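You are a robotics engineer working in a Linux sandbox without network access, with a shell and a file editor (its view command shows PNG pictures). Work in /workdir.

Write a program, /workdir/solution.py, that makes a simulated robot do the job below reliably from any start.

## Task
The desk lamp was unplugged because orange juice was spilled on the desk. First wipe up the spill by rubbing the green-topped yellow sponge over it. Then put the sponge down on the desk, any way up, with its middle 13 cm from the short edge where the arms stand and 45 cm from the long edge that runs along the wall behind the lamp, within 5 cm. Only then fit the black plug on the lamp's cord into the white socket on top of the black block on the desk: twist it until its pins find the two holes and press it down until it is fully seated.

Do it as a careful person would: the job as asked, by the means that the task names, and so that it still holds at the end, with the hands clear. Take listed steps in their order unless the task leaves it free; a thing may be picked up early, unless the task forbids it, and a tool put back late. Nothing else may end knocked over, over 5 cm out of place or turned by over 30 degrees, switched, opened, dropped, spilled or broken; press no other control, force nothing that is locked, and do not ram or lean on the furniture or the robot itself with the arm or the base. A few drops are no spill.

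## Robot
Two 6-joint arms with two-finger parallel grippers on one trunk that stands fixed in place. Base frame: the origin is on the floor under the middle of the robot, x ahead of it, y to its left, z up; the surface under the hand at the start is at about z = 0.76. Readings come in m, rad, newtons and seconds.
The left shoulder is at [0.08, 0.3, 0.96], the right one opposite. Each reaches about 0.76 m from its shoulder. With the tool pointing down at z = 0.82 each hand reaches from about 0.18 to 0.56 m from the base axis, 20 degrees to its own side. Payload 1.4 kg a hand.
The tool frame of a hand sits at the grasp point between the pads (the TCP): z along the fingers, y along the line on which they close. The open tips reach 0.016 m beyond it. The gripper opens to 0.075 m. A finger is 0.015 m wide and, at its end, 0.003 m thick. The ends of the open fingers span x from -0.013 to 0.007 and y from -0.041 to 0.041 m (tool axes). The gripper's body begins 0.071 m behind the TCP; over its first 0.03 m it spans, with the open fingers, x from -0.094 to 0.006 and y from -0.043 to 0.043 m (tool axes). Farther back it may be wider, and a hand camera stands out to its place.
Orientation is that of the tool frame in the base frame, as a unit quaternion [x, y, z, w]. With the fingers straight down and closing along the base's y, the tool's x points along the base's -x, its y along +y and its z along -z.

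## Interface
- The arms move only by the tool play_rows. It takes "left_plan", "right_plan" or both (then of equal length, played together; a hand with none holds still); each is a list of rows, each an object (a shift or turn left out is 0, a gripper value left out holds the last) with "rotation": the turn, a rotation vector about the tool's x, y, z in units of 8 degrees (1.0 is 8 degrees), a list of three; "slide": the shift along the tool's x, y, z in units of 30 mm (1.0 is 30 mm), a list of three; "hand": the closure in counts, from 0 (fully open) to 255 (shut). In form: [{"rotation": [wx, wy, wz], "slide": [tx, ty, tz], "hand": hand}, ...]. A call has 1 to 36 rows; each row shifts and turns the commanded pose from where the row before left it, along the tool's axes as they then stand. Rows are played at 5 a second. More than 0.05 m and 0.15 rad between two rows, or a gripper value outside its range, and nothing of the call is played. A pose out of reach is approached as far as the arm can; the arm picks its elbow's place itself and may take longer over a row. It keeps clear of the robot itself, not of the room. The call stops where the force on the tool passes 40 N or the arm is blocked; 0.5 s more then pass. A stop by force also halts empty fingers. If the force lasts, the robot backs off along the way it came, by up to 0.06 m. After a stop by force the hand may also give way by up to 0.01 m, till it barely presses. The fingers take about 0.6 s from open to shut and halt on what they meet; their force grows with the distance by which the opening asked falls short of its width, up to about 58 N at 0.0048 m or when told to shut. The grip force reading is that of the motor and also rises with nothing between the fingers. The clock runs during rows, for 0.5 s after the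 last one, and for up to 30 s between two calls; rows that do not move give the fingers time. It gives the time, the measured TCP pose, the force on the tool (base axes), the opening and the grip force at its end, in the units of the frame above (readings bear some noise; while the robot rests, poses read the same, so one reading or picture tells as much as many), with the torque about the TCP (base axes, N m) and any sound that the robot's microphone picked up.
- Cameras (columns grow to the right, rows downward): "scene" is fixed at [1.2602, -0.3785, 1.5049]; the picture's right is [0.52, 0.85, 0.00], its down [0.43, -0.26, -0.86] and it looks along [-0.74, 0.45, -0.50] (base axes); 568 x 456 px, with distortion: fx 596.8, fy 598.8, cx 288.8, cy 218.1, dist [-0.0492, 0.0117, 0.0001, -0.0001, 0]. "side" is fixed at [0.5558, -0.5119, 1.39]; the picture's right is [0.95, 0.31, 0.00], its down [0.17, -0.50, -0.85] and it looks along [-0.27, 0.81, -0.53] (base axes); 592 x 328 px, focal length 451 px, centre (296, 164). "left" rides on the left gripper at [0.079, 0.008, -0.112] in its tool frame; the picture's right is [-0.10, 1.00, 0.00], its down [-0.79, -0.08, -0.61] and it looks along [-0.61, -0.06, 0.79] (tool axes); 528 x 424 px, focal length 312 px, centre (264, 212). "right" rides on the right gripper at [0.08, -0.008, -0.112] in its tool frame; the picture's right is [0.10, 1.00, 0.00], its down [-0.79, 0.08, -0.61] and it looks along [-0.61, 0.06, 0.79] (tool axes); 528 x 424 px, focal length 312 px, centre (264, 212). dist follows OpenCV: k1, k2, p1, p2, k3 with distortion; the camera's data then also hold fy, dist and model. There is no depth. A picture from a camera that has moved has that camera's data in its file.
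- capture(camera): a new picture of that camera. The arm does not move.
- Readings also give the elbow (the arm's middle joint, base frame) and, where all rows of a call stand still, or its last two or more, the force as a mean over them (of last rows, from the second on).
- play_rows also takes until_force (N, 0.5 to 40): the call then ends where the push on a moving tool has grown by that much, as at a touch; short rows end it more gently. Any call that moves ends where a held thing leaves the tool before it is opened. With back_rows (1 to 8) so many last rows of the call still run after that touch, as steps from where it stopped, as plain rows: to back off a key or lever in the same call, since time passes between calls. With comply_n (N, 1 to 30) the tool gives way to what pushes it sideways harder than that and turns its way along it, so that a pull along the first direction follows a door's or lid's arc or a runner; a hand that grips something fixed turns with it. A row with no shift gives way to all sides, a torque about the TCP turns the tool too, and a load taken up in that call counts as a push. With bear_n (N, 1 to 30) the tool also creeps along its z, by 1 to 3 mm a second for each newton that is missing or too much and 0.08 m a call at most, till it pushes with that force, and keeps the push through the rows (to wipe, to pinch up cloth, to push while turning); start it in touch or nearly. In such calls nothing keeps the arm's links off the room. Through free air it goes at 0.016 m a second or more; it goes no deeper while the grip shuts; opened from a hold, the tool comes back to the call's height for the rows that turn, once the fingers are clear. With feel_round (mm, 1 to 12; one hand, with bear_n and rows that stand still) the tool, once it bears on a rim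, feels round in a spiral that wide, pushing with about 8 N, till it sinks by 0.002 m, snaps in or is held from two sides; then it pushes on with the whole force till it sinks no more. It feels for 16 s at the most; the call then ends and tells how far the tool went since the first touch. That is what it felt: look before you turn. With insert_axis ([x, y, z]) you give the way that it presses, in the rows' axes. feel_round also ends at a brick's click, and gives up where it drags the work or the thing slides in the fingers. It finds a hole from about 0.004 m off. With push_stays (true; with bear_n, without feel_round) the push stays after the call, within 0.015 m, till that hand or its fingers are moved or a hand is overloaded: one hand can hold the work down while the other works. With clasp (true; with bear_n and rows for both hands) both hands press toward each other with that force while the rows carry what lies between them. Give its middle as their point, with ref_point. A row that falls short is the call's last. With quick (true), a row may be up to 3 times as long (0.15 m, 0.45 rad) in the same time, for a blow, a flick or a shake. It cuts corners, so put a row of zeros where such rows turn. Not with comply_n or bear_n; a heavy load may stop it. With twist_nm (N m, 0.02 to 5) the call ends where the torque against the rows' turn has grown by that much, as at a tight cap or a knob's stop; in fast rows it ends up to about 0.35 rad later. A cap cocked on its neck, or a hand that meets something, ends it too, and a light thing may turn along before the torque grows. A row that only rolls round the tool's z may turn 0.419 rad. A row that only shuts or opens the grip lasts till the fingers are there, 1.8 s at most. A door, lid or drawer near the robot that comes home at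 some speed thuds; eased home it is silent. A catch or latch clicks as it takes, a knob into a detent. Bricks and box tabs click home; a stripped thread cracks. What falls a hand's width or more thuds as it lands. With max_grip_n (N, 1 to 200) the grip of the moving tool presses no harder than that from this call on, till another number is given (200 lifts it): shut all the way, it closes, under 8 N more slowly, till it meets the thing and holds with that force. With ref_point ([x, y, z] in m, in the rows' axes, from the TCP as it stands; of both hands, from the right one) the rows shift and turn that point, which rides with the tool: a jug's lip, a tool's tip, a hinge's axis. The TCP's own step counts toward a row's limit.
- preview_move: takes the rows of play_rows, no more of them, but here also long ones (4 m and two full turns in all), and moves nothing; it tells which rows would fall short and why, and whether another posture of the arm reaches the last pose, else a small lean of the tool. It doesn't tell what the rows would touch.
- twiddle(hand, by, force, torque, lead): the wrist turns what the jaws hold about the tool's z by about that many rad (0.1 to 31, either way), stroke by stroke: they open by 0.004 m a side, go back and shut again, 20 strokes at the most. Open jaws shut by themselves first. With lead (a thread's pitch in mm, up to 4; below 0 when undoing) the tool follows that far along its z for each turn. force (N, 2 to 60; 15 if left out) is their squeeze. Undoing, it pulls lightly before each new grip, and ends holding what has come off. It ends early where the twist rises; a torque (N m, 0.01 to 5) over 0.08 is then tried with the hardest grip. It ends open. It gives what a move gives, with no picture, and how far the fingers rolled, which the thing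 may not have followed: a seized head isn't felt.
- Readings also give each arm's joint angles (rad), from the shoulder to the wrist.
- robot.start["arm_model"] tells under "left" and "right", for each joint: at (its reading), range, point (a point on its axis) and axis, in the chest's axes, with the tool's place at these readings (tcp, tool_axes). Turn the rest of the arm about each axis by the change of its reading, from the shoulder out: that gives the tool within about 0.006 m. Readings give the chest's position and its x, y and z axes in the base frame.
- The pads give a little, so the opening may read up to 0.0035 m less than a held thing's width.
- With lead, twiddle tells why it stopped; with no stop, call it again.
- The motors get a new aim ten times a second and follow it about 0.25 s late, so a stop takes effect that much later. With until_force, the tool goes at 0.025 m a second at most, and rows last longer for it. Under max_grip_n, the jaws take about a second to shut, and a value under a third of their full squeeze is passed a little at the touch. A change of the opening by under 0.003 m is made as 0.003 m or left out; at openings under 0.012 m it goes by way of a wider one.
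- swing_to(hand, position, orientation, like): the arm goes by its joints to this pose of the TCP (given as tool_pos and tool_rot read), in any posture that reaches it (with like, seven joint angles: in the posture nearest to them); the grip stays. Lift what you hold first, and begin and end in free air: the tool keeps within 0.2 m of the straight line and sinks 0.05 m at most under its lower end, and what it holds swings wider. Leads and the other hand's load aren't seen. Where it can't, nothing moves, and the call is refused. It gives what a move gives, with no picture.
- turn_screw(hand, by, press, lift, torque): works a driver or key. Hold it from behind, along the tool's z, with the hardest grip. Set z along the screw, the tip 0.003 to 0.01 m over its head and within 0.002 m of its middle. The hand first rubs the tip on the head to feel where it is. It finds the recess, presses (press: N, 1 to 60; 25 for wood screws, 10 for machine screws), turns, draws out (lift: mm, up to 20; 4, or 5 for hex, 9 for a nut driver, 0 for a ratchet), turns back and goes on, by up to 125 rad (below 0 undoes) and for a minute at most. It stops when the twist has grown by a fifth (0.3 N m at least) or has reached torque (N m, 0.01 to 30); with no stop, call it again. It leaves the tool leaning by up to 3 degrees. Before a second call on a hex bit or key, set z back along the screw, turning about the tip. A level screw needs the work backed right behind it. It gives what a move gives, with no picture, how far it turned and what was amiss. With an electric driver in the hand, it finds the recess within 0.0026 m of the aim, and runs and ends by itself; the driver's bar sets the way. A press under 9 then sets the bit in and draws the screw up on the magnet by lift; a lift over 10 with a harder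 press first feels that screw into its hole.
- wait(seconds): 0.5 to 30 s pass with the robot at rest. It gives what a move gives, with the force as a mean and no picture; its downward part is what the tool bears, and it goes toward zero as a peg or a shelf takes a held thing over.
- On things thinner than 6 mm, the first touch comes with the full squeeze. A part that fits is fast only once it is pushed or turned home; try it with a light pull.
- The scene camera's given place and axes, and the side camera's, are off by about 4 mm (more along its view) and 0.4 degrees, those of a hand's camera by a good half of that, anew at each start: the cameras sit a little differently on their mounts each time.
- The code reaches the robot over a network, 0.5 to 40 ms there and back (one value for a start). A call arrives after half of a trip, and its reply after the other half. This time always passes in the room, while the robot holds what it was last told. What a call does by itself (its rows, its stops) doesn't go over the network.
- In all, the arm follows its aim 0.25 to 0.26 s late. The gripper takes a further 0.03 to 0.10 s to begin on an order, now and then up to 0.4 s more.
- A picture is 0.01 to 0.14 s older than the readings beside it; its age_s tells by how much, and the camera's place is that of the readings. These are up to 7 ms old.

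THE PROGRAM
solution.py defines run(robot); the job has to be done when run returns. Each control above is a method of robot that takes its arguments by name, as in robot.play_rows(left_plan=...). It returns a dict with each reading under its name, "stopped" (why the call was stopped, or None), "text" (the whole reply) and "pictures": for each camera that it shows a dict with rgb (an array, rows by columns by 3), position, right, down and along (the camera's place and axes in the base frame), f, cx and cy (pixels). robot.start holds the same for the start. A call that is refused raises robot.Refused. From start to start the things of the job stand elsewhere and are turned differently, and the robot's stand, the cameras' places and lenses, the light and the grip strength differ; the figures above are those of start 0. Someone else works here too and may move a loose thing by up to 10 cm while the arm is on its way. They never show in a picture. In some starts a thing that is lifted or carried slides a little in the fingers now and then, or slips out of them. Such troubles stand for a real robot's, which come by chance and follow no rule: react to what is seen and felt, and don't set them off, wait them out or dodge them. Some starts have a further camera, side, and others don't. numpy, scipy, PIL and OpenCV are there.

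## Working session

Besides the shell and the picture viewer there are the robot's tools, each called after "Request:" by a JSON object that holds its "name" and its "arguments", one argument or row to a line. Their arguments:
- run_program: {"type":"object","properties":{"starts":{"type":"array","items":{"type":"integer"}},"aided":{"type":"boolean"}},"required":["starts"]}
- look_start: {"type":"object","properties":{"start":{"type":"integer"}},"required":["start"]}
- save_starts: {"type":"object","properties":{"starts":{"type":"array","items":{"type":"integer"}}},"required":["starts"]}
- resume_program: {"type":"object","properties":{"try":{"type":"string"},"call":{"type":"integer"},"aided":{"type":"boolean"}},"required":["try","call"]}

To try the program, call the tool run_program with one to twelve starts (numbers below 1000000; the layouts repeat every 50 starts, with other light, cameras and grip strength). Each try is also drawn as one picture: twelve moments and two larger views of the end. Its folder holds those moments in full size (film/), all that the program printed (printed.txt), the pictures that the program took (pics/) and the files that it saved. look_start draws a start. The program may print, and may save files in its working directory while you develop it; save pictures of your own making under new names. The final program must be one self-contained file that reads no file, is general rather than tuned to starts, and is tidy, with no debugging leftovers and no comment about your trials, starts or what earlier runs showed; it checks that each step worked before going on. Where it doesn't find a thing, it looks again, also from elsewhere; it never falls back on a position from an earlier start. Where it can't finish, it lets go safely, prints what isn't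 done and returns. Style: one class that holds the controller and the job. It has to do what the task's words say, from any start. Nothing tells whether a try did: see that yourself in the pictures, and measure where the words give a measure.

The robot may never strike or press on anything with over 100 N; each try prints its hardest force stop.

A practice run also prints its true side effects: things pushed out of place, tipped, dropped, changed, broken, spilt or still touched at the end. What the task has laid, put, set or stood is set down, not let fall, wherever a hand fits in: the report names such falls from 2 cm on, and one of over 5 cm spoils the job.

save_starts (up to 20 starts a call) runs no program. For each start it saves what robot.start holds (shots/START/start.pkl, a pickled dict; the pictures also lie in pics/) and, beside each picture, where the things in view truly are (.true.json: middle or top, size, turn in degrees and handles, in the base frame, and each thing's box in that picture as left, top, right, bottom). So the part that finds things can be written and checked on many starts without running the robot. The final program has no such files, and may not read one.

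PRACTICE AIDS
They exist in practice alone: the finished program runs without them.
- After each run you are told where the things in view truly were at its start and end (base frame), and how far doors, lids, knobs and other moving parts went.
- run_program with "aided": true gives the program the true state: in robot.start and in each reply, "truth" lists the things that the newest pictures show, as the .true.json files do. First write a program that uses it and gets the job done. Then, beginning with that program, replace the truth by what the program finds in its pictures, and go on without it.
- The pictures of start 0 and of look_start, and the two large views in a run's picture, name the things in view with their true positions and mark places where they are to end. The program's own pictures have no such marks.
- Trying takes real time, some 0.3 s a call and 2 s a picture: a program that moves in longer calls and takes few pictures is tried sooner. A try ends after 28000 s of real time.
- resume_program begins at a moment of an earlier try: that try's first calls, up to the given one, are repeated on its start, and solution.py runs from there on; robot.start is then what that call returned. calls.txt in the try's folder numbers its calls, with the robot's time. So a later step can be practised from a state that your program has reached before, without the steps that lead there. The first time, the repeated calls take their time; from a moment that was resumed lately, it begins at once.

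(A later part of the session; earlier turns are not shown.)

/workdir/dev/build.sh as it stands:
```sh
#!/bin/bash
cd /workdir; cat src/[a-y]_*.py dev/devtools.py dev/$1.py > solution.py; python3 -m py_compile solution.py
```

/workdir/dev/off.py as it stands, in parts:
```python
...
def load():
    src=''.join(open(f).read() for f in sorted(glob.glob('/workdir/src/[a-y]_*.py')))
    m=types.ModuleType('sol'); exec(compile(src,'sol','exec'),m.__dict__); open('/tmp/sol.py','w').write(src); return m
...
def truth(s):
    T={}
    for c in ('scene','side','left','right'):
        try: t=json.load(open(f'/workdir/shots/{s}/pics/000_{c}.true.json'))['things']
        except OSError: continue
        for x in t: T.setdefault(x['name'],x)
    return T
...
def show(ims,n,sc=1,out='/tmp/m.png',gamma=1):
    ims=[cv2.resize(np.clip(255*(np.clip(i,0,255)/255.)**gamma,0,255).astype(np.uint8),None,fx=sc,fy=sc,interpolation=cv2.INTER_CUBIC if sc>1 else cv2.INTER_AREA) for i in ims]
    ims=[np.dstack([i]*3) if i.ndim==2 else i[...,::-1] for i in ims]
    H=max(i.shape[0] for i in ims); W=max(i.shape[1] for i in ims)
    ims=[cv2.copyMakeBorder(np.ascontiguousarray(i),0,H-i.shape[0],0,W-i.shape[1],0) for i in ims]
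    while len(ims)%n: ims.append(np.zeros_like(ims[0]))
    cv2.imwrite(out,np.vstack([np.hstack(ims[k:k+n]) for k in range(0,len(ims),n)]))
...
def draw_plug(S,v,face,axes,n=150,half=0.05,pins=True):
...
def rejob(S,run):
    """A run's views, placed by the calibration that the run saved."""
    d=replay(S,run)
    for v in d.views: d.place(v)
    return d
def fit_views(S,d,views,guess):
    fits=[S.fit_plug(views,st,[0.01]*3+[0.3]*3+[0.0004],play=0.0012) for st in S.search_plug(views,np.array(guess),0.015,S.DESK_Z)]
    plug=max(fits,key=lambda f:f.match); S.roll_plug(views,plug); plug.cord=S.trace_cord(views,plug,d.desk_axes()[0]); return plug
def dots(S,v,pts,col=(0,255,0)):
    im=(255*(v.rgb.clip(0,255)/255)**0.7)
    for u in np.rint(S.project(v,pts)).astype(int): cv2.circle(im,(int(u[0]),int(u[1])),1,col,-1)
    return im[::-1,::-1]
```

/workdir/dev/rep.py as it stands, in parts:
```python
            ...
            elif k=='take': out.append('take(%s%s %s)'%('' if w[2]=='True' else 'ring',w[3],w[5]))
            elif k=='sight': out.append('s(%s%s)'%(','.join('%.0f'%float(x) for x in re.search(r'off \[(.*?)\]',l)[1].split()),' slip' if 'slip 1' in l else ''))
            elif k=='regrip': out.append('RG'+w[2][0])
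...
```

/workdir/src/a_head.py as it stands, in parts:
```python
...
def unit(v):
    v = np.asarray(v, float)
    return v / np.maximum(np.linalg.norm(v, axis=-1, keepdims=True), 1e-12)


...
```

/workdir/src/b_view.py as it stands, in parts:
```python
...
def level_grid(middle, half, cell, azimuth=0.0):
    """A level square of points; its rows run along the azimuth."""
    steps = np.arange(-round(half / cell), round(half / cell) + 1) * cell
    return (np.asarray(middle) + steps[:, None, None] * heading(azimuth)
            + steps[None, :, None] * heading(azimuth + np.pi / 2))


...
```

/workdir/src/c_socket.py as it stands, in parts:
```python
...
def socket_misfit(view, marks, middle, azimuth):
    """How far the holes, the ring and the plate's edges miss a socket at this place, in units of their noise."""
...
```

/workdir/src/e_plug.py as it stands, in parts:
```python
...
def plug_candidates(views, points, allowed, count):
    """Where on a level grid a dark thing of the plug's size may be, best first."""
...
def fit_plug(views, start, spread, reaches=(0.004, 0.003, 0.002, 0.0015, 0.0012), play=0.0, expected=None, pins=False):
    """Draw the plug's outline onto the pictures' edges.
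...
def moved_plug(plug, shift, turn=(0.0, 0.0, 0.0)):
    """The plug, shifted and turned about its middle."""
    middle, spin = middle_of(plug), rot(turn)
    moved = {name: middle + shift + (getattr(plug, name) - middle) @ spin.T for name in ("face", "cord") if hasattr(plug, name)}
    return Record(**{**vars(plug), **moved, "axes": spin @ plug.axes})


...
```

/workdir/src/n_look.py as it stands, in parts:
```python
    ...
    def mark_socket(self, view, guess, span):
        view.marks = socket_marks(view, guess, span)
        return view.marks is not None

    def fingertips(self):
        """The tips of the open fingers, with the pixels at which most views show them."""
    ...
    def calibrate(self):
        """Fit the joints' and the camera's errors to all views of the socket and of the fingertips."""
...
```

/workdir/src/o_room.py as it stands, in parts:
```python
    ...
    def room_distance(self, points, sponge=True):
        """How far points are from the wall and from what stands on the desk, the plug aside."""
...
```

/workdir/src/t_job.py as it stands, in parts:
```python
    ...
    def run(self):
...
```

View /tmp/m.png

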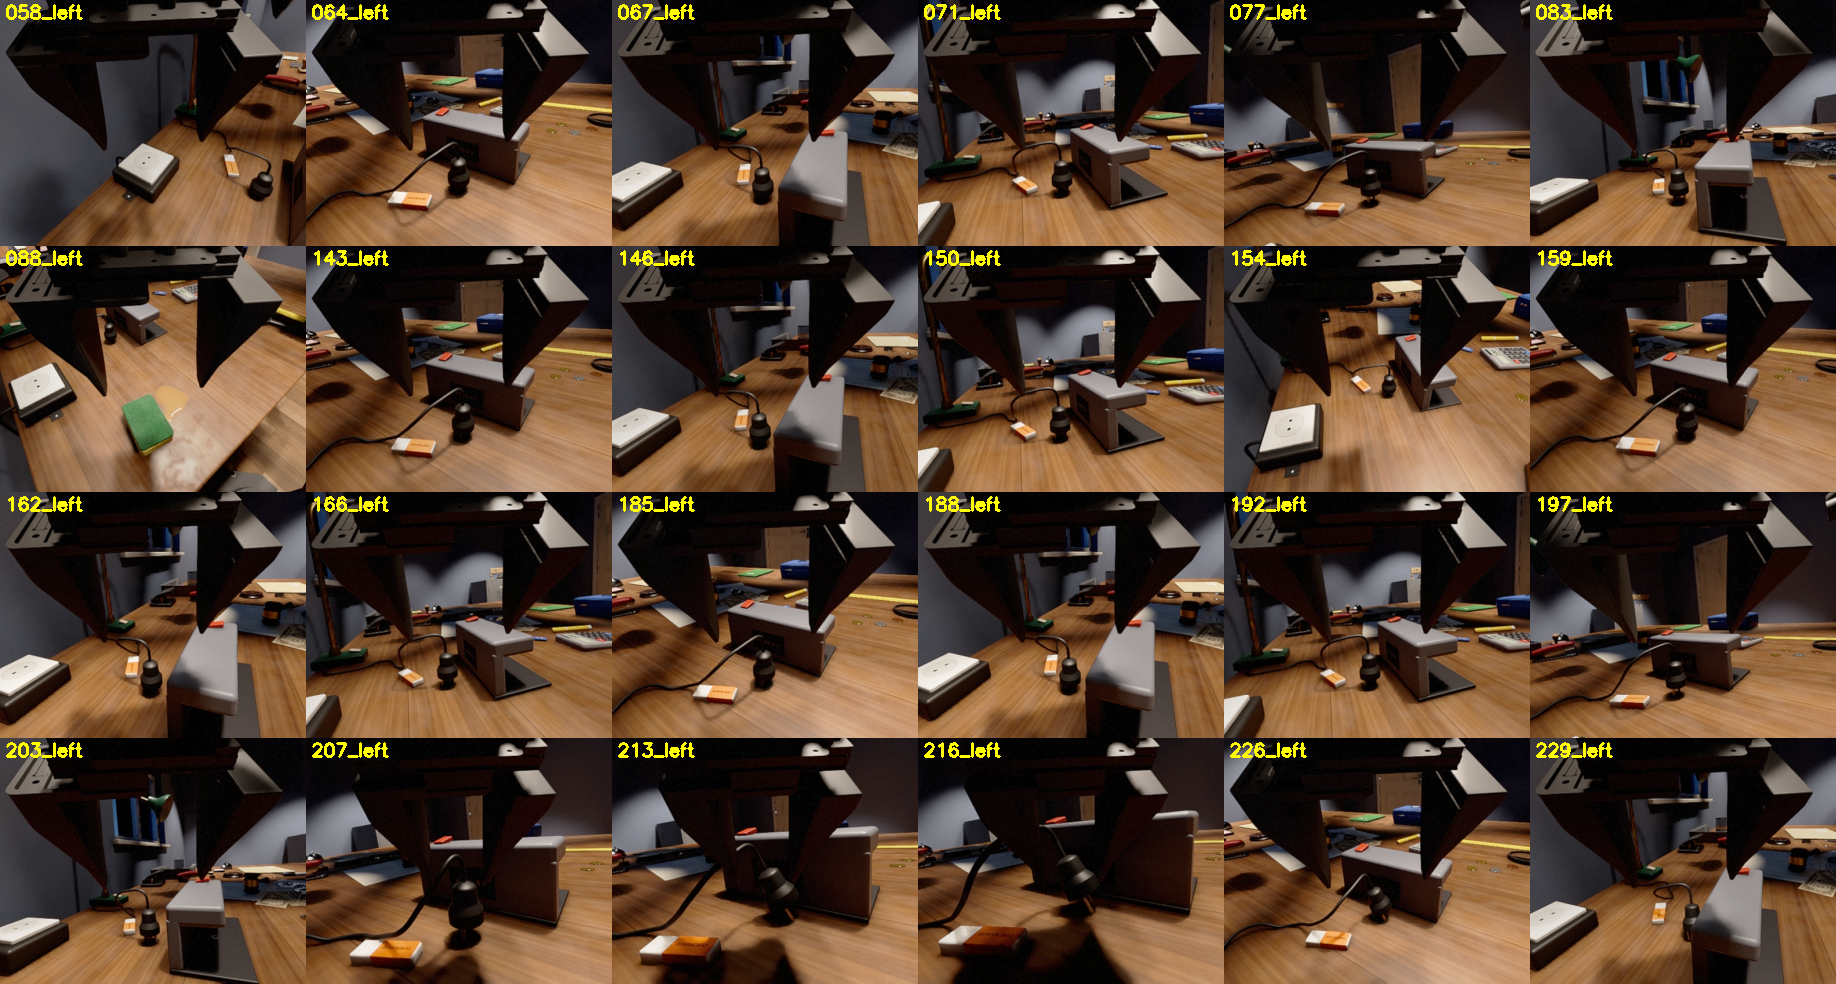

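```bash
cd /workdir && cp solution.py /tmp/final_v1.py && bash dev/build.sh full && cat src/o_room.py src/q_plan.py
```

```text
    # -------------------------------------------------------------------- room

    def desk_axes(self):
        """Along the desk away from the arms, and across it toward the wall."""
        return heading(self.desk_azimuth), heading(self.desk_azimuth + np.pi / 2)

    def fixed_views(self):
        return [view for name, view in self.first_views.items() if name not in SIDES]

    def fresh_views(self):
        """New pictures from the fixed cameras."""
        pictures = {name: self.robot.capture(camera=name)["pictures"][name] for name in self.first_views if name not in SIDES}
        return [Record(**{**vars(self.first_views[name]), "rgb": make_view(picture, self.gains[name]).rgb})
                for name, picture in pictures.items()]

    def align_cameras(self):
        """Shift the fixed cameras so that they show the socket where the hand has found it."""
        for view in self.fixed_views():
            view.p = view.p - plate_offset(view, self.socket, self.desk_azimuth)

    def find_corner(self):
        """Measure where the desk's short edge meets the long edge by the wall."""
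        along, across = self.desk_axes()
        origin = np.r_[self.socket[:2], DESK_Z]
        beside = np.r_[np.linspace(-0.28, -0.09, 35), np.linspace(0.11, 0.22, 25)]
        for target in (origin - 0.3 * along - 0.3 * across, origin - 0.3 * along, origin - 0.15 * along):
            self.look_from(target, 0, 0, 0.99)
            views = self.views + self.fixed_views()
            long = edge_distance(views, origin, across, np.outer(beside, along), (0.04, 0.3))
            short = edge_distance(views, origin, -along, np.outer(np.linspace(-0.5, 0.03, 60), across), (0.1, 0.6))
            if long and short:
                self.corner = origin + long * across - short * along
                return
        raise RuntimeError("the desk's edges were not found")

    def map_desk(self):
        """Keep how far each place on the desk is from bulky things other than the socket and the sponge."""
        along, across = self.desk_axes()
        middle = self.corner + MAP_SIZE / 2 * (along - across) + 0.005 * UP
        points = level_grid(middle, MAP_SIZE / 2, MAP_CELL, self.desk_azimuth)
        bulky = bulky_things(self.views + self.fixed_views(), points) & (self.block_distance(points) > 0.05)
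        bulky &= box_distance(points, self.sponge.middle, self.sponge.yaw, SPONGE_SIZE / 2) > 0.04
        self.bulky = MAP_CELL * cv2.distanceTransform((~bulky).astype(np.uint8), cv2.DIST_L2, 3)

    def block_distance(self, points):
        rise = (SOCKET_Z - DESK_Z) * UP
        return np.minimum(box_distance(points, self.socket - rise, self.desk_azimuth, rise + [PLATE_HALF, PLATE_HALF, 0]),
                          box_distance(points, self.socket - 1.16 * rise, self.desk_azimuth, rise + [BLOCK_HALF, BLOCK_HALF, 0]))

    def room_distance(self, points, sponge=True):
        """How far points are from the wall and from what stands on the desk, the plug aside."""
        along, across = self.desk_axes()
        local = np.stack([(points - self.corner) @ along, (points - self.corner) @ across + MAP_SIZE])
        cells = np.clip(np.rint(local / MAP_CELL), 0, len(self.bulky) - 1)
        beside = self.bulky[tuple(cells.astype(int))]
        distances = [np.hypot(beside, np.maximum(points[..., 2] - DESK_Z - BULKY_HEIGHT, 0)), self.block_distance(points),
                     WALL_BEHIND_SOCKET - (points - self.socket) @ across]
        if sponge:
            distances.append(box_distance(points, self.sponge.middle, self.sponge.yaw, SPONGE_SIZE / 2))
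        return np.min(distances, 0)

    @staticmethod
    def hand_balls(p, axes, opening, load):
        """The centres and radii of balls that cover the fingers, what they hold, and the hand at these poses."""
        finger = FINGER_BALLS + [0.0, opening / 2, 0.0, 0.0]
        balls = np.vstack([finger, finger * [1, -1, 1, 1]] + [load] * (load is not None) + [HAND_BALLS])
        return np.asarray(p)[..., None, :] + balls[:, :3] @ np.swapaxes(axes, -1, -2), balls[:, 3]

    def clearance(self, p, axes, opening, sponge=True, plug=False, load=None):
        """How far the hand stays from the room; its fingers may come down to the desk."""
        centres, radii = self.hand_balls(p, axes, opening, load)
        distance = self.room_distance(centres, sponge)
        above = centres[..., 2] - DESK_Z + 0.008 * (np.arange(len(radii)) < 2 * len(FINGER_BALLS))
        if plug and self.plug is not None:
            foot = np.r_[middle_of(self.plug)[:2], DESK_Z]
            distance = np.minimum(distance, box_distance(centres, foot, 0.0, [0.025, 0.025, 0.09]))
        return np.minimum((np.minimum(distance, above) - radii).min(-1), self.wall_room(p, axes))

    # ------------------------------------------------------ planning for the plug

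    def reach_merit(self, plug, grasps):
        """For each grasp, how well the hand gets to the plug; 1 is with room to spare, below 0 it cannot."""
        p, axes = tool_at(plug.face, plug.axes, grasps)
        before = p - APPROACH * axes[..., 2]
        way = np.stack([p, before, before + 0.04 * UP])
        merit = np.minimum(self.margin(np.stack([p, before, p + 0.04 * UP]), axes).min(0) / 0.18, 1.0)
        for opening in np.unique(grasps.opening):
            same = (grasps.opening == opening) & (merit > -1)
            merit[same] = np.minimum(merit[same], self.clearance(way[:, same], axes[same], opening).min(0) / 0.01)
        return merit

    def pick_merit(self, plug, grasps):
        return self.reach_merit(plug, grasps) - cord_trouble(plug, grasps)

    @staticmethod
    def way_off(axes):
        """The step that takes the open fingers off the upright plug and out from under its cord."""
        return 0.012 * UP - 0.028 * unit(axes[..., 2] * [1, 1, 0])

    def socket_merit(self, grasps, attitude):
        """For each grasp, how well the hand can fit the plug in this attitude; with some it only goes half in."""
        gap = np.outer(np.where(grasps.deep, 0.0, 0.011), UP)
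        p, axes = tool_at(self.socket + gap, attitude, grasps)
        reach = self.margin(np.stack([p, p + 0.045 * UP - gap]), axes).min(0) / 0.18
        room = np.minimum(self.clearance(p, axes, 0.036) + 0.006 * ~grasps.deep,
                          self.wall_room(p + self.way_off(axes), axes) + 0.006)
        aside = abs(wrap(azimuth_of(axes[..., 1]) - np.pi / 2 - self.radial(self.socket)))
        return np.minimum(np.minimum(reach, room / 0.006), 1.0) - 0.08 * aside

    def socket_attitudes(self, turn=0.0):
        """The attitudes in which the plug goes into the holes, with their costs: a slight tilt reaches farther."""
        across = heading(self.radial(self.socket) + np.pi / 2)
        return [(rot(-tilt * across) @ rot(UP * (self.desk_azimuth + flip + turn)), 3.0 * tilt)
                for flip, tilt in product((0.0, np.pi), (0.0, 0.07, 0.14, 0.21))]

    def fitting_merit(self, grasps):
        """For each grasp, how well the hand can fit the plug, also if that sits a little turned in the fingers."""
        merits = np.array([[self.socket_merit(grasps, axes) - cost for axes, cost in self.socket_attitudes(turn)]
                           for turn in (0.0, -0.15, 0.15)]).max(1)
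        return np.minimum(merits[0], 0.7 * merits[0] + 0.3 * np.maximum(merits.min(0), -1.0))

    def socket_attitude(self, grasp):
        """The merit of fitting the plug with this grasp, and its attitude for that."""
        return max(((self.socket_merit(grasp, axes)[0] - cost, axes) for axes, cost in self.socket_attitudes()),
                   key=lambda option: option[0])

    def plan_plug(self, plug, grasps, fitting, allowance=0.0):
        """The best of these grasps both for taking the plug and for fitting it, and its merit."""
        taking = self.pick_merit(plug, grasps) + allowance
        merit = (np.minimum(taking, fitting) + 0.1 * (taking + fitting - 2)
                 - 0.25 * abs(grasps.lean - 0.9) - 0.1 * ~grasps.deep)
        return merit.argmax(), merit.max()

    def cord_spots(self, plug, stretches):
        """The azimuth in which the cord runs to the lamp, and free spots within its reach with its swing and stretch."""
        lamp = self.socket + rot(UP * self.desk_azimuth) @ LAMP_FROM_SOCKET
        run, slack = azimuth_of(lamp - middle_of(plug)), np.linalg.norm((lamp - self.plug_home)[:2])
        swings = 0.12 * np.array([0, -1, -2, -3, 1, 2, 3, 4, 5])
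        swings = swings[(wrap(run + swings - self.desk_azimuth) > 0.02) | (swings == swings[-1])]
        spots = [(np.r_[(lamp - (slack + stretch) * heading(run + swing))[:2], DESK_Z + 0.02], swing, stretch)
                 for swing, stretch in product(swings[:5], stretches)]
        return run, [spot for spot in spots if self.room_distance(spot[0]) > 0.04] or spots[:1]

    def regrip_merit(self, plug, grasps, fitting):
        """For each grasp, how well it is got by letting the plug turn in loose fingers, and where the plug then stands.

        The fingers keep it from falling over as long as they run along its pins.
        """
        spots = self.cord_spots(plug, (0.0, 0.03, 0.06))[1]
        stands = [put_plug(stood_up(plug), spot, swing) for spot, swing, _ in spots]
        merits = np.array([np.minimum(self.reach_merit(stand, grasps) - 0.3 * cord_trouble(stand, grasps), fitting)
                           - 0.3 * abs(swing) - 7.0 * stretch
                           for stand, (_, swing, stretch) in zip(stands, spots)])
        return merits.max(0) - 0.3 * grasps.axes[:, 0, 1] ** 2 - 0.2, [stands[k] for k in merits.argmax(0)]

    def better_places(self, plug, grasps, fitting):
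        """Poses in which the plug could be put down, each with the merit of going on from where it comes to rest.

        The springy cord lets it stand, or lie to the right or left of the cord's run, and undoes most of any other turn.
        """
        run, spots = self.cord_spots(plug, (0.0, 0.04))
        tipped = {tilt: moved_plug(stood_up(plug), 0.0, -np.radians(tilt) * heading(run)) for tilt in ENDINGS}
        rests = [with_slack_cord(tipped[tilt], run) for tilt in (-90, 0, 90)]
        aside = plug.axes[:, 2] @ heading(run + np.pi / 2)
        if abs(aside) > 0.5:
            rests[2 * int(aside > 0)] = plug
        good, turns, places = np.nonzero(fitting > 0.2)[0][::3], np.radians(np.arange(-75, 76, 25)), []
        for spot, swing, stretch in spots:
            merits = np.clip([[self.plan_plug(put_plug(rest, spot, swing + 0.3 * turn), pick(grasps, good), fitting[good])[1]
                               for turn in turns] for rest in rests], -0.6, 1.0)
            merits = (merits + minimum_filter1d(merits, 3, mode="nearest")) / 2
            merits[1] = (merits[0] + merits[2]) / 2 if stretch else merits[1]
            for (tilt, chances), k in product(ENDINGS.items(), range(len(turns))):
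                place = put_plug(tipped[tilt], spot, swing + turns[k])
                changes = [np.r_[(place.face - old.face) / 0.06, rotvec(place.axes @ old.axes.T) / 0.7]
                           for old in self.places_tried]
                repeats = sum(np.exp(-change @ change) for change in changes)
                place.merit = chances @ merits[:, k] - 0.15 * abs(turns[k]) - 0.3 * abs(swing) - 2.0 * stretch - 0.3 * repeats
                places.append(place)
        return places

    def plan_shift(self, places, holds, taking):
        """The best of these holds for moving the plug, the place to move it to, and the merit of the plan."""
        plans = []
        for place in places:
            ease = np.minimum(taking, self.reach_merit(place, holds))
            ease -= 0.1 * abs(np.sin(holds.lean) - 0.8)
            merit = min(ease.max() + 0.15, 0.75) + 3 * min(ease.max() - 0.15, 0.0) + place.merit - 0.75
            plans.append((merit, pick(holds, ease.argmax()), place))
        return max(plans, key=lambda plan: plan[0])

    def plan_move(self, plug, grasps, fitting):
        """The grasp by which to take the plug, and a place to put it first if it cannot go straight to the socket."""
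        holds = plug_grasps(NECK_LEANS, range(-110, 111, 10), 6)
        taking = self.pick_merit(plug, holds)
        keep, allowance = np.argsort(-taking)[:400:2], max(0.15 - taking.max(), 0.0)
        best, merit = self.plan_plug(plug, grasps, fitting, allowance)
        plans = [(merit + (0.15 if merit > -0.7 else -0.15), pick(grasps, best), None)]
        for turn, enough in ((0.0, 0.45), (-1.4, -1.0), (1.4, -0.3)):
            if max(plan[0] for plan in plans) >= enough:
                break
            places = self.better_places(put_plug(plug, middle_of(plug), turn), grasps, fitting)
            plans.append(self.plan_shift(places, pick(holds, keep), taking[keep] + allowance))
        merit, grasp, place = max(plans, key=lambda plan: plan[0])
        if merit < -1.5 or allowance > 1.5:
            raise RuntimeError("the plug lies where the hand cannot take it")
        return grasp, place
```

Request:
{"name": "run_program", "arguments": {
  "starts": [2021],
  "aided": true
}}

```text
start 2021: the program ran to its end; ended at 323 s after 255 calls; force stops 0; side effects: none; picture: runs/061_start2021/film.png
truly, at the start (base frame, m): sponge middle [0.383, 0.25, 0.776]; desk middle [1.185, -0.18, 0.38], turned 0.0 degrees; lamp plug middle [0.653, 0.172, 0.789], turned 105.0 degrees; desk socket middle [0.58, 0.38, 0.794], turned 0.0 degrees; magnifying glass middle [0.4, -0.26, 0.769], turned 12.0 degrees; ruler middle [0.5, -0.355, 0.761], turned 1.0 degrees; coin middle [0.48, -0.185, 0.761], turned 150.0 degrees; coin middle [0.55, -0.18, 0.761], turned 0.0 degrees; coin middle [0.515, -0.14, 0.761], turned 50.0 degrees; coin middle [0.565, -0.125, 0.761], turned 100.0 degrees; calculator middle [0.7, -0.22, 0.77], turned -8.0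 degrees; highlighter middle [0.81, -0.27, 0.769], turned 75.0 degrees; usb stick middle [0.79, -0.12, 0.764], turned 40.0 degrees
truly, at the end (base frame, m): sponge middle [0.381, -0.002, 0.776]; desk middle [1.185, -0.18, 0.38], turned 0.0 degrees; lamp plug middle [0.58, 0.38, 0.816], turned -180.0 degrees; desk socket middle [0.58, 0.38, 0.794], turned 0.0 degrees; magnifying glass middle [0.4, -0.26, 0.769], turned 12.0 degrees; ruler middle [0.5, -0.355, 0.761], turned 1.0 degrees; coin middle [0.48, -0.185, 0.761], turned 150.0 degrees; coin middle [0.515, -0.14, 0.761], turned 50.0 degrees; coin middle [0.55, -0.18, 0.761], turned 0.0 degrees; coin middle [0.565, -0.125, 0.761], turned 100.0 degrees; lamp cord middle [0.669, 0.39, 0.808]
truly, parts that move: note checker switch turns from -12 (shut) to 12 (open) degrees: -12 at the start, -12 to -12 on the way, -12 at the end; desk lamp switch turns from -12 (shut) to 12 (open) degrees: 12 at the start, 12 to 12 on the way, 12 at the end
The job is done.
```

```bash
cd /workdir && cp /tmp/final_v1.py solution.py && python3 dev/rep.py 061 2021 && cat > /tmp/a.py <<'E'
import sys; sys.path.insert(0,'/workdir/dev')
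from off import *
np.set_printoptions(precision=1,suppress=True)
S=load(); d=rejob(S,'061_start2021')
print([v.call for v in d.views]); print(d.socket*1000, np.degrees(d.joint_error))
E
python3 /tmp/a.py; sed -n '/def look_from/,/def wall_room/p' src/n_look.py; sed -n '/def bring_plug/,$p' src/s_fit.py
```

```text
== 2021
 20 sponge [395.3 262.1 775.5] -12 ([0.383, 0.25, 0.776])
 95 plug [670.5 185.2 777.2] tilt 3 pins 92 match 0.62 sure 0.26 n5 ([0.653, 0.172, 0.789], 105.0, 2)
104 juice 33.1 cm2 [414.8 184.0 760.0]
114 took sponge p [396.5 261.1 784.3] az -9 lean 25 F [-2.2, 0.2, 1.1] w 0.04 ([0.384, 0.249, 0.776])
123 wiped True p [393.3 152.4 777.7] az -14 lean 29 F [-2.8, 5.9, 7.5] w 0.0346 ([0.383, 0.146, 0.776])
127 put goal [400.7 6.3 775.5] p [396.9 8.2 787.5] az -40 lean 25 F [-0.4, 0.9, 3.5] w 0.0346 ([0.381, -0.002, 0.778])
135 sponge [398.3 7.9 775.5] -41 ([0.381, -0.002, 0.776])
143 juice 0.0 cm2 
201 plug [671.5 185.7 777.0] tilt 3 pins 102 match 0.65 sure 0.39 n5 ([0.653, 0.172, 0.789], 105.0, 2)
201 shift -0.10 [601.6 276.5 777.6] tilt 55
201 take True 63 merit 0.28/c0.1
213 took p [662.4 187.5 811.6] az -9 lean 67 F [-4.1, 0.1, 1.6] w 0.0238 ([0.654, 0.171, 0.79], 105.0, 1)
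219 inspect [-0.5 0.1 1.1] [-7.5 3.4 5.3] 0.68
220 attitude 0.92 tilt 0
220 attitude 0.92 tilt 0
228 sight off [0.7 -0.4 11.3] slip 0 track 0 p [591.4 381.4 869.0] az 66 lean 72 F [0.6, -0.7, 0.6] w 0.0238 ([0.581, 0.379, 0.848], 179.0, 5)
236 sight off [-1.4 -3.3 -14.1] slip 0 track 0 p [588.5 380.5 843.8] az 65 lean 70 F [5.2, -0.4, 0.9] w 0.0238 ([0.579, 0.38, 0.822], 180.0, 2)
238 ! ['heard: snap']
238 press R0.5 [-1.5, 1.0, 18.5] lean 69 0.0238
239 press Q0.2 [-2.1, 1.2, 17.1] lean 69 0.0238
253 gap 0.4 match 0.72 p [507.3 384.6 875.8] az 0 lean 61 F [0.6, 0.1, 2.6] w 0.0749 ([0.58, 0.38, 0.816], -180.0, 1)
257 sponge [398.1 8.3 775.5] 139 ([0.381, -0.002, 0.776])

[5, 8, 11, 14, 17, 20, 23, 26, 31, 34, 37, 41, 44, 47, 50, 55, 58, 61, 65, 68, 71, 74, 79, 82, 85, 90, 95, 99, 102, 107, 112, 135, 138, 141, 146, 149, 152, 156, 161, 164, 167, 171, 174, 177, 180, 185, 188, 191, 196, 201, 207, 210, 212, 219, 228, 236, 248, 253, 257]
[596.1 392.7 805. ] [-0.  -0.1 -0.  -3.8  3.7 -0.7]
    def look_from(self, target, swing, lean, height):
        """Picture a place, as nearly as the arm can from the side and slant that are asked."""
        options = product((1.0, 0.75, 0.5, 0.25, 0.0), np.arange(0, 60, 5))
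        for share, extra in sorted(options, key=lambda option: option[1] + 40 * (1 - option[0])):
            axes = leaning(self.radial(target) + np.radians(swing * share), np.radians(min(lean + extra, 60)))
            gaze, camera = axes @ GAZE, axes @ self.mount[self.side][0]
            p = target - gaze * (target[2] - height - camera[2]) / gaze[2] - camera
            if self.margin(p, axes) > 0.15 and self.wall_room(p, axes) > 0.005:
                break
        else:
            return None
        self.travel(p, axes, opening=FULL_OPENING)
        self.rest(1)
        return self.look()

    def wall_room(self, p, axes):
    def bring_plug(self, grasps, fitting):
        """Take the plug to the socket, or else to a pose from which that is easier."""
        plug = self.find_plug()
        regripped = self.regrip_merit(plug, grasps, fitting)[0].reshape(-1, 72).max(1).repeat(72)
        fitting = np.maximum(fitting, regripped - 0.3 * grasps.axes[:, 0, 1] ** 8)
        grasp, place = self.plan_move(plug, grasps, fitting)
        hold = self.take_plug(plug, grasp)
        if hold is None:
            return
        if place is None:
            hold = self.improve_hold(plug, hold, grasp)
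            if hold is None or self.fit_held(hold, grasp) or not self.holding():
                return self.leave_plug(grasp)
            stands = [put_plug(stood_up(self.plug), spot, 0.0) for spot, _, _ in self.cord_spots(plug, [0.0])[1]]
            places = self.better_places(plug, grasps, fitting) + [Record(**vars(stand), merit=-0.8) for stand in stands]
            place = self.plan_shift(places, as_grasps(hold, grasp), np.ones(1))[2]
        self.places_tried.append(place)
        self.set_plug_down(hold, *self.carrying(hold, place.face, place.axes))
        self.let_go(grasp.opening)

    def plug_in(self):
        """Fit the plug into the socket, until it is heard to snap in and the pictures show no gap under it."""
        grasps = plug_grasps(NECK_LEANS[NECK_LEANS <= 85], range(25, 71, 5), 5)
        fitting = self.fitting_merit(grasps)
        if fitting.max() < -0.2:
            raise RuntimeError("the socket is out of reach")
        leans = [0.6, 0.75, 0.5, 0.9]
        entered = None
        for _ in range(16):
            if entered:
                self.press_again(entered, leans.pop(0))
            else:
                self.snapped = False
                self.bring_plug(grasps, fitting)
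            entered = np.linalg.norm((self.plug.face - self.socket)[:2]) < 0.05 and self.plug_in_socket()
            if entered and self.snapped and entered.gap < 0.003:
                return
            if entered and not leans:
                break
        raise RuntimeError("the plug did not snap home" if entered else "the plug is not in the socket")
```

```bash
cd /workdir && cat > /tmp/a.py <<'E'
import sys; sys.path.insert(0,'/workdir/dev')
from off import *
np.set_printoptions(precision=1,suppress=True)
S=load(); d=rejob(S,'061_start2021')
V={v.call:v for v in d.views}
true=np.array([0.6715,0.1857,0.786]); ims=[]
for calls in ((55,58,61),(146,149,152),(161,164,167),(185,188,191),(185,188,191,196,201)):
    vs=[V[c] for c in calls]
    guess=true.copy()
    for n in range(2,len(vs)+1):
        pts=S.level_grid([guess[0],guess[1],S.DESK_Z],0.05,0.003)
        allowed=d.room_distance(pts+0.02*S.UP)>0.004
        c=S.plug_candidates([*map(d.over_desk,vs[:n])],pts,allowed,3)
        print(calls[:n],[((x-true)[:2]*1000,round(v,2)) for x,v in c]); guess=c[0][0]
    p=fit_views(S,d,vs,true); print('   fit',p.face*1000,'%.2f'%p.match,(p.faces-p.face)*1000 if 0 else '')
    ims+=[draw_plug(S,v,f,p.axes) for v,f in zip(vs,p.faces)]
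print(d.room_distance(true))
show(ims,9,1.3)
E
python3 /tmp/a.py
```

```text
(55, 58) [(array([-9., -3.]), 0.8), (array([ 15., -30.]), 0.55), (array([-24., -39.]), 0.41)]
(55, 58, 61) [(array([-9.,  3.]), 0.77), (array([ 15., -30.]), 0.51), (array([-48., -45.]), 0.47)]
   fit [678.5 188.9 777.4] 0.40 
(146, 149) [(array([-12.,  -3.]), 0.8), (array([ 15., -30.]), 0.6), (array([-15., -36.]), 0.44)]
(146, 149, 152) [(array([-9.,  0.]), 0.76), (array([ 15., -30.]), 0.55), (array([-48., -45.]), 0.49)]
   fit [663.3 183.  777.4] 0.40 
(161, 164) [(array([-9., -3.]), 0.79), (array([ 15., -30.]), 0.55), (array([-24., -39.]), 0.41)]
(161, 164, 167) [(array([-9.,  3.]), 0.76), (array([ 15., -30.]), 0.52), (array([-27., -39.]), 0.46)]
   fit [663.5 183.1 777.1] 0.40 
(185, 188) [(array([-9.,  0.]), 0.8), (array([ 18., -30.]), 0.54), (array([-12., -36.]), 0.41)]
(185, 188, 191) [(array([-6.,  3.]), 0.77), (array([ 18., -30.]), 0.51), (array([-48., -45.]), 0.48)]
   fit [669.9 185.3 777.4] 0.58 
(185, 188) [(array([-9.,  0.]), 0.8), (array([ 18., -30.]), 0.54), (array([-12., -36.]), 0.41)]
(185, 188, 191) [(array([-6.,  3.]), 0.77), (array([ 18., -30.]), 0.51), (array([-48., -45.]), 0.48)]
(185, 188, 191, 196) [(array([-6.,  3.]), 0.76), (array([ 21., -30.]), 0.51), (array([-27., -39.]), 0.47)]
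(185, 188, 191, 196, 201) [(array([-6.,  3.]), 0.76), (array([-33., -24.]), 0.46), (array([ 21., -30.]), 0.46)]
   fit [670.4 185.  777.3] 0.62 
0.03342499956488609
```

View /tmp/m.png

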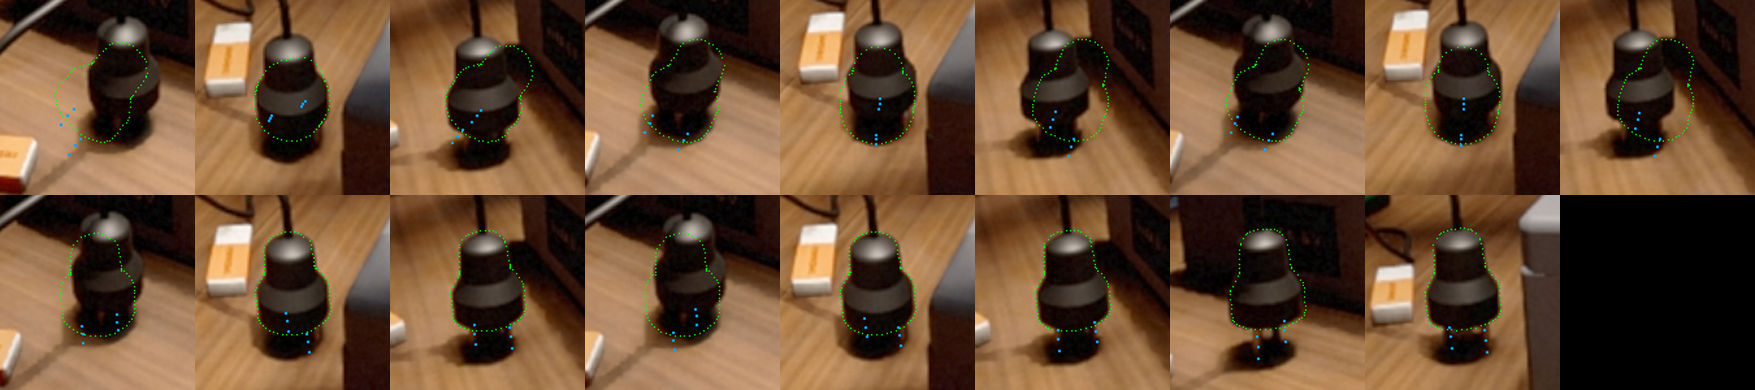

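```bash
cd /workdir && sed -n '1,/def look_from/p' src/n_look.py; sed -n '/def mark_socket/,$p' src/n_look.py; sed -n '/def read_joints/,/def opening/p' src/m_arm.py; ls runs/*/log.pkl | wc -l; du -sh runs
```

```text
    # ------------------------------------------------- looking and calibrating

    def place(self, view):
        """Put a hand camera's view where the calibration says that it was."""
        view.tool = p, axes = self.displaced(*view.read, view.joints, self.joint_error)
        shift, turn = self.mount[self.side]
        view.p = p + axes @ (shift + self.camera_error[:3])
        view.axes = axes @ rot(self.camera_error[3:]) @ turn

    def look(self):
        view = make_view(self.robot.capture(camera=self.side)["pictures"][self.side], self.gains[self.side])
        shift, turn = self.mount[self.side]
        axes = view.axes @ turn.T
        view.read, view.joints = (view.p - axes @ shift, axes), self.read_joints()
        view.opening, view.marks = self.opening(), None
        self.place(view)
        mask_hand(view, view.tool, view.opening, 4)
        self.views.append(view)
        return view

    def look_from(self, target, swing, lean, height):
    def mark_socket(self, view, guess, span):
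        view.marks = socket_marks(view, guess, span)
        return view.marks is not None

    def fingertips(self):
        """The tips of the open fingers, with the pixels at which most views show them."""
        (shift, turn), first = self.mount[self.side], self.first_views[self.side]
        camera, tips = Record(**{**vars(first), "p": shift, "axes": turn}), []
        wide = [first] + [view for view in self.views if view.opening > FULL_OPENING - 0.001]
        for tip in FINGERTIPS:
            found = [find_fingertip(view, project(camera, tip)) for view in wide[:20]]
            found = np.reshape([pixel for pixel in found if pixel is not None], (-1, 2))
            if len(found) >= 2 and np.median(abs(found - np.median(found, 0))) < 1:
                tips.append((tip, np.median(found, 0)))
        return tips

    def calibrate(self):
        """Fit the joints' and the camera's errors to all views of the socket and of the fingertips."""
        marked = [view for view in self.views if view.marks]
        spread = np.r_[np.radians([1, 1, 1, 3, 3, 3]), [0.003] * 3, np.radians([0.3] * 3)]
        tips = self.fingertips()

        def misfit(x):
            self.joint_error, self.camera_error = np.split(x[:12] * spread, 2)
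            parts = [x[:12], x[15:]]
            for view, play in zip(marked, x[15:].reshape(-1, 3)):
                self.place(view)
                parts.append(socket_misfit(view, view.marks, np.r_[x[12:14], SOCKET_Z] + 0.001 * play, x[14]))
            p, axes = marked[0].tool
            parts += [(project(marked[0], p + axes @ tip) - pixel) / 0.5 for tip, pixel in tips]
            return np.concatenate(parts)

        start = np.r_[np.r_[self.joint_error, self.camera_error] / spread, self.socket[:2], self.desk_azimuth,
                      np.zeros(3 * len(marked))]
        scale = np.r_[np.ones(12), 0.003, 0.003, 0.02, np.ones(3 * len(marked))]
        fit = least_squares(misfit, start, x_scale=scale, loss="soft_l1", f_scale=2.0, max_nfev=25)
        misfit(fit.x)
        self.socket, self.desk_azimuth = np.r_[fit.x[12:14], SOCKET_Z], fit.x[14]
        for view in self.views:
            self.place(view)
        return fit

    def find_socket(self, candidates):
        """Look at the likely places until one shows the socket, then at that from several sides."""
        for guess, swing in product(candidates, (0, 30)):
            view = self.look_from(guess, swing, 15, 0.94)
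            if view and self.mark_socket(view, guess, 0.06):
                break
        else:
            raise RuntimeError("the socket was not found")
        holes = on_plane(view, view.marks.holes, SOCKET_Z)
        self.socket = holes.mean(0)
        self.desk_azimuth = self.radial(guess) + wrap(azimuth_of(holes[1] - holes[0]) - self.radial(guess), np.pi)
        self.calibrate()
        for swing, lean in ((-35, 30), (0, 45), (55, 40), (25, 15)):
            view = self.look_from(self.socket, swing, lean, 0.91)
            if view and self.mark_socket(view, self.socket, 0.03):
                self.calibrate()
        if sum(view.marks is not None for view in self.views) < 2:
            raise RuntimeError("the socket could not be measured")

    def choose_arm(self, socket):
        """Take the arm that is nearer to the socket, and draw the other one back."""
        nearer, idle = sorted(SIDES, key=lambda side: np.linalg.norm(socket - self.shoulder(side)))
        self.side = idle
        self.park()
        self.side = nearer

    def park(self):
        self.travel(self.shoulder() + [0.23, 0.0, 0.03], leaning(0.0, 0.0), SAFE_Z + 0.05)
    def read_joints(self):
        return np.array(self.state[self.side + "_joint angles"])[JOINTS]

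    def displaced(self, p, axes, q, change):
        """Where a pose that belongs to the joint angles q gets to when they change."""
        p0, axes0 = self.forward(q)
        p1, axes1 = self.forward(q + change)
        turn = axes1 @ axes0.T
        return p1 + turn @ (p - p0), turn @ axes

    def pose(self):
        """The calibrated pose of the tool."""
        return self.displaced(*self.read_pose(), self.read_joints(), self.joint_error)

    def as_read(self, p, axes):
        """The pose that the readings show when the tool is truly at this one."""
        return self.displaced(p, axes, self.inverse(p, axes)[0], -self.joint_error)

    def opening(self):
174
7.1G	runs
```

```bash
cd /workdir && sed -n '/^def socket_marks/,/^def track_socket/p' src/c_socket.py; cat > /tmp/a.py <<'E'
import sys; sys.path.insert(0,'/workdir/dev')
from off import *
np.set_printoptions(precision=1,suppress=True,linewidth=200)
S=load(); d=rejob(S,'061_start2021')
print('cam',d.camera_error[:3]*1000,np.degrees(d.camera_error[3:]),'az',np.degrees(d.desk_azimuth))
ims=[]
for v in d.views[:5]:
    ok=d.mark_socket(v,d.socket,0.03); 
    r=S.socket_misfit(v,v.marks,d.socket,d.desk_azimuth) if ok else 0
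    print(v.call,ok,np.degrees(v.joints),np.sqrt(np.mean(np.square(r))))
    ims.append(dots(S,v,[d.socket]))
print(d.fingertips())
for v in d.views:
    if v.call in (185,188,191,196,201): print(v.call,np.degrees(v.joints))
d.views=d.views[:5]; print(d.fingertips())
f=d.calibrate(); print(f.cost,f.x[15:],d.socket*1000,np.degrees(d.joint_error))
show(ims,5,0.65)
E
python3 /tmp/a.py
```

```text
def socket_marks(view, guess, span):
    """What a view shows of the socket near a guessed place, or None."""
    holes = find_holes(view, guess, span)
    if holes is None:
        return None
    ends = on_plane(view, holes, SOCKET_Z)
    ring = find_ring(view, ends.mean(0), 2)
    outline, widths = find_outline(view, ends.mean(0), azimuth_of(ends[1] - ends[0]))
    return Record(holes=holes, ring=ring, outline=outline, widths=widths) if len(ring) + len(outline) >= 20 else None


def track_socket(view, middle, azimuth):
cam [0.9 0.4 0.2] [-0.2  0.   0.2] az 1.273556437692729
5 True [-7.5 45.1 49.5 70.3 90.2  0.8] 1.5989266752473654
8 True [-16.7  35.8  75.9  49.3  66.7 -36.8] 1.670079027667688
11 True [ -8.3   6.8 123.6   8.4  87.1   2.2] 0.7767420415820161
14 True [  8.1  43.5  63.3  63.1 123.5  68.6] 0.43327989231546543
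17 False [-6.5 50.5 47.7 67.8 95.9 28. ] 0.0
[(array([0., 0., 0.]), array([347.7, 164.1])), (array([ 0., -0.,  0.]), array([179.6, 179.1]))]
185 [  0.8  52.5  43.2  67.2  64.  -44.3]
188 [ 24.5  47.   54.1  59.8 113.7  49. ]
191 [ 12.7  18.  112.4   9.1  87.8   2.1]
196 [ -9.9  27.2 100.   21.7  47.5 -42. ]
201 [ 32.2  30.7  94.   25.2 125.9  44.8]
[(array([0., 0., 0.]), array([347.6, 164. ])), (array([ 0., -0.,  0.]), array([179.6, 179.1]))]
15.333448466756312 [-0.7 -1.7  1.1  0.5  1.6 -0.1  0.3  0.  -1.1 -0.2  0.  -0.3] [596.  392.6 805. ] [-0.  -0.1 -0.1 -3.7  3.7 -0.8]
```

View /tmp/m.png

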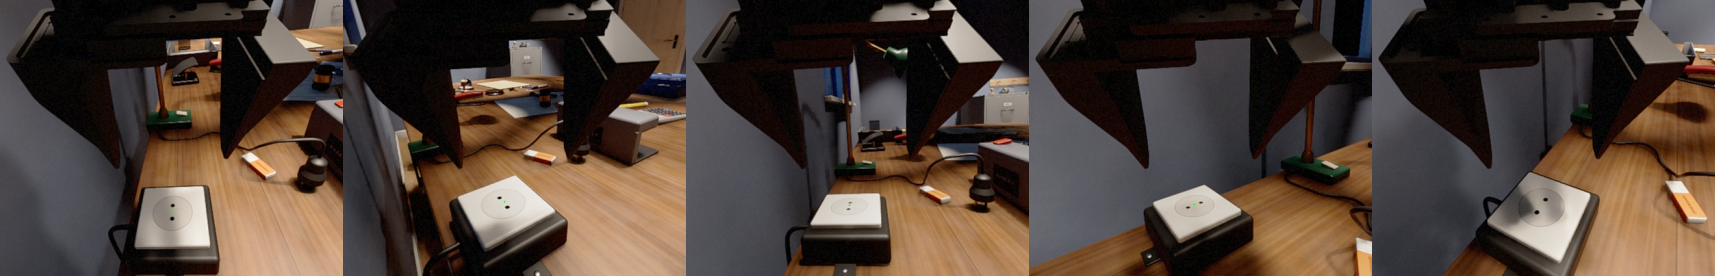

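```bash
cd /workdir && nproc && cat > /tmp/b.py <<'E'
import sys,re,os; sys.path.insert(0,'/workdir/dev')
os.environ['OMP_NUM_THREADS']='1'; os.environ['OPENBLAS_NUM_THREADS']='1'
from off import *
from multiprocessing import Pool
np.set_printoptions(precision=1,suppress=True,linewidth=200,floatmode='fixed')
S=load()
def one(run):
    try:
        d=rejob(S,run)
        L=[l for l in open(f'/workdir/runs/{run}/trace.txt') if ' plug [' in l]
        call=int(L[0].split()[0]); n=int(re.search(r' n(\d)',L[0])[1]); face=np.array([float(x) for x in re.search(r'\[(.*?)\]',L[0])[1].split()])/1000
        vs=[v for v in d.views if v.call<=call][-n:]
        p=fit_views(S,d,vs,face+0.008*S.UP); out=[]
        for v in vs:
            fits=[S.fit_plug([v],S.moved_plug(p,v.axes@[a,b,0]),[0.01]*3+[0.02]*3+[0.0001],expected=p) for a in (-.008,-.004,0,.004,.008) for b in (-.008,-.004,0,.004,.008)]
            f=max(fits,key=lambda f:f.score); sh=f.face-p.face; ray=S.unit(p.face-v.p); out.append(np.linalg.norm(sh-ray*(sh@ray))*1000)
        T=[v.truth['desk socket']['centre'] for v in d.views if 'desk socket' in v.truth][0]
        return '%s c%d m%.2f %s off%s je%s'%(run.replace('_start',' '),call,p.match,np.array(out),(d.socket-T)[:2]*1000,np.degrees(d.joint_error[3:])),max(out)
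    except Exception as e: return run+' '+repr(e),-1
runs=[r.split('/')[-2] for r in sorted(glob.glob('/workdir/runs/0[56]*/log.pkl'))]
R=sorted(Pool(4).map(one,runs),key=lambda r:-r[1])
print(len(R),np.percentile([r[1] for r in R],[10,50,75,90,95]))
for r in R[:16]: print(r[0])
E
time python3 /tmp/b.py
```

```text
2
23 [1.0 1.3 1.7 1.8 1.9]
061 2021 c95 m0.63 [13.5  1.2  1.9  2.0  0.7] off[16.1 12.7] je[-3.8  3.7 -0.7]
056 41 c36 m0.87 [0.7 1.3 1.9] off[-12.6  11.2] je[ 3.0  2.3 -0.5]
057 60 c36 m0.81 [1.4 0.5 1.9] off[5.4 1.9] je[-1.1  0.4  1.2]
057 58 c45 m0.88 [0.3 0.9 1.8 0.4 0.6] off[-0.7  7.8] je[ 0.3  1.3 -1.7]
057 53 c43 m0.86 [0.3 1.3 1.8 0.5] off[-10.7   2.4] je[2.1 1.1 5.5]
056 35 c41 m0.85 [0.4 1.2 1.7 0.9] off[-11.6  -6.5] je[ 3.6 -2.0  0.2]
057 64 c46 m0.79 [1.2 0.8 1.7 1.4 1.2] off[ 1.8 -1.6] je[-0.4 -0.5  1.1]
056 82 c36 m0.74 [1.5 0.6 1.6] off[-6.7  3.5] je[1.5 0.8 1.1]
056 80 c46 m0.87 [0.9 1.2 1.5 0.9 1.0] off[-4.7  5.7] je[ 1.0  0.7 -2.4]
057 65 c42 m0.80 [1.2 0.5 1.4 1.4] off[-13.7  -4.5] je[ 4.6 -2.2  1.2]
057 8 c45 m0.88 [0.8 1.4 1.1 0.2 0.6] off[2.7 5.3] je[-0.2  1.1 -1.9]
056 47 c38 m0.84 [1.3 0.3 0.9 0.5] off[-7.6  2.6] je[ 1.4  0.3 -1.3]
056 61 c46 m0.85 [0.3 0.8 1.3 0.7 0.6] off[-7.4  5.6] je[ 2.2  1.1 -0.1]
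057 63 c46 m0.75 [0.5 0.7 1.3 0.7 0.3] off[1.9 6.4] je[-0.1  0.6 -4.2]
057 59 c46 m0.68 [0.9 0.8 1.2 0.5 0.6] off[-4.8 -2.6] je[ 1.1 -0.1  4.5]
057 67 c47 m0.84 [0.8 1.1 0.7 0.7 0.4] off[6.0 1.5] je[-1.7  0.8  4.0]
real	0m42.683s
user	1m17.858s
sys	0m3.301s
```

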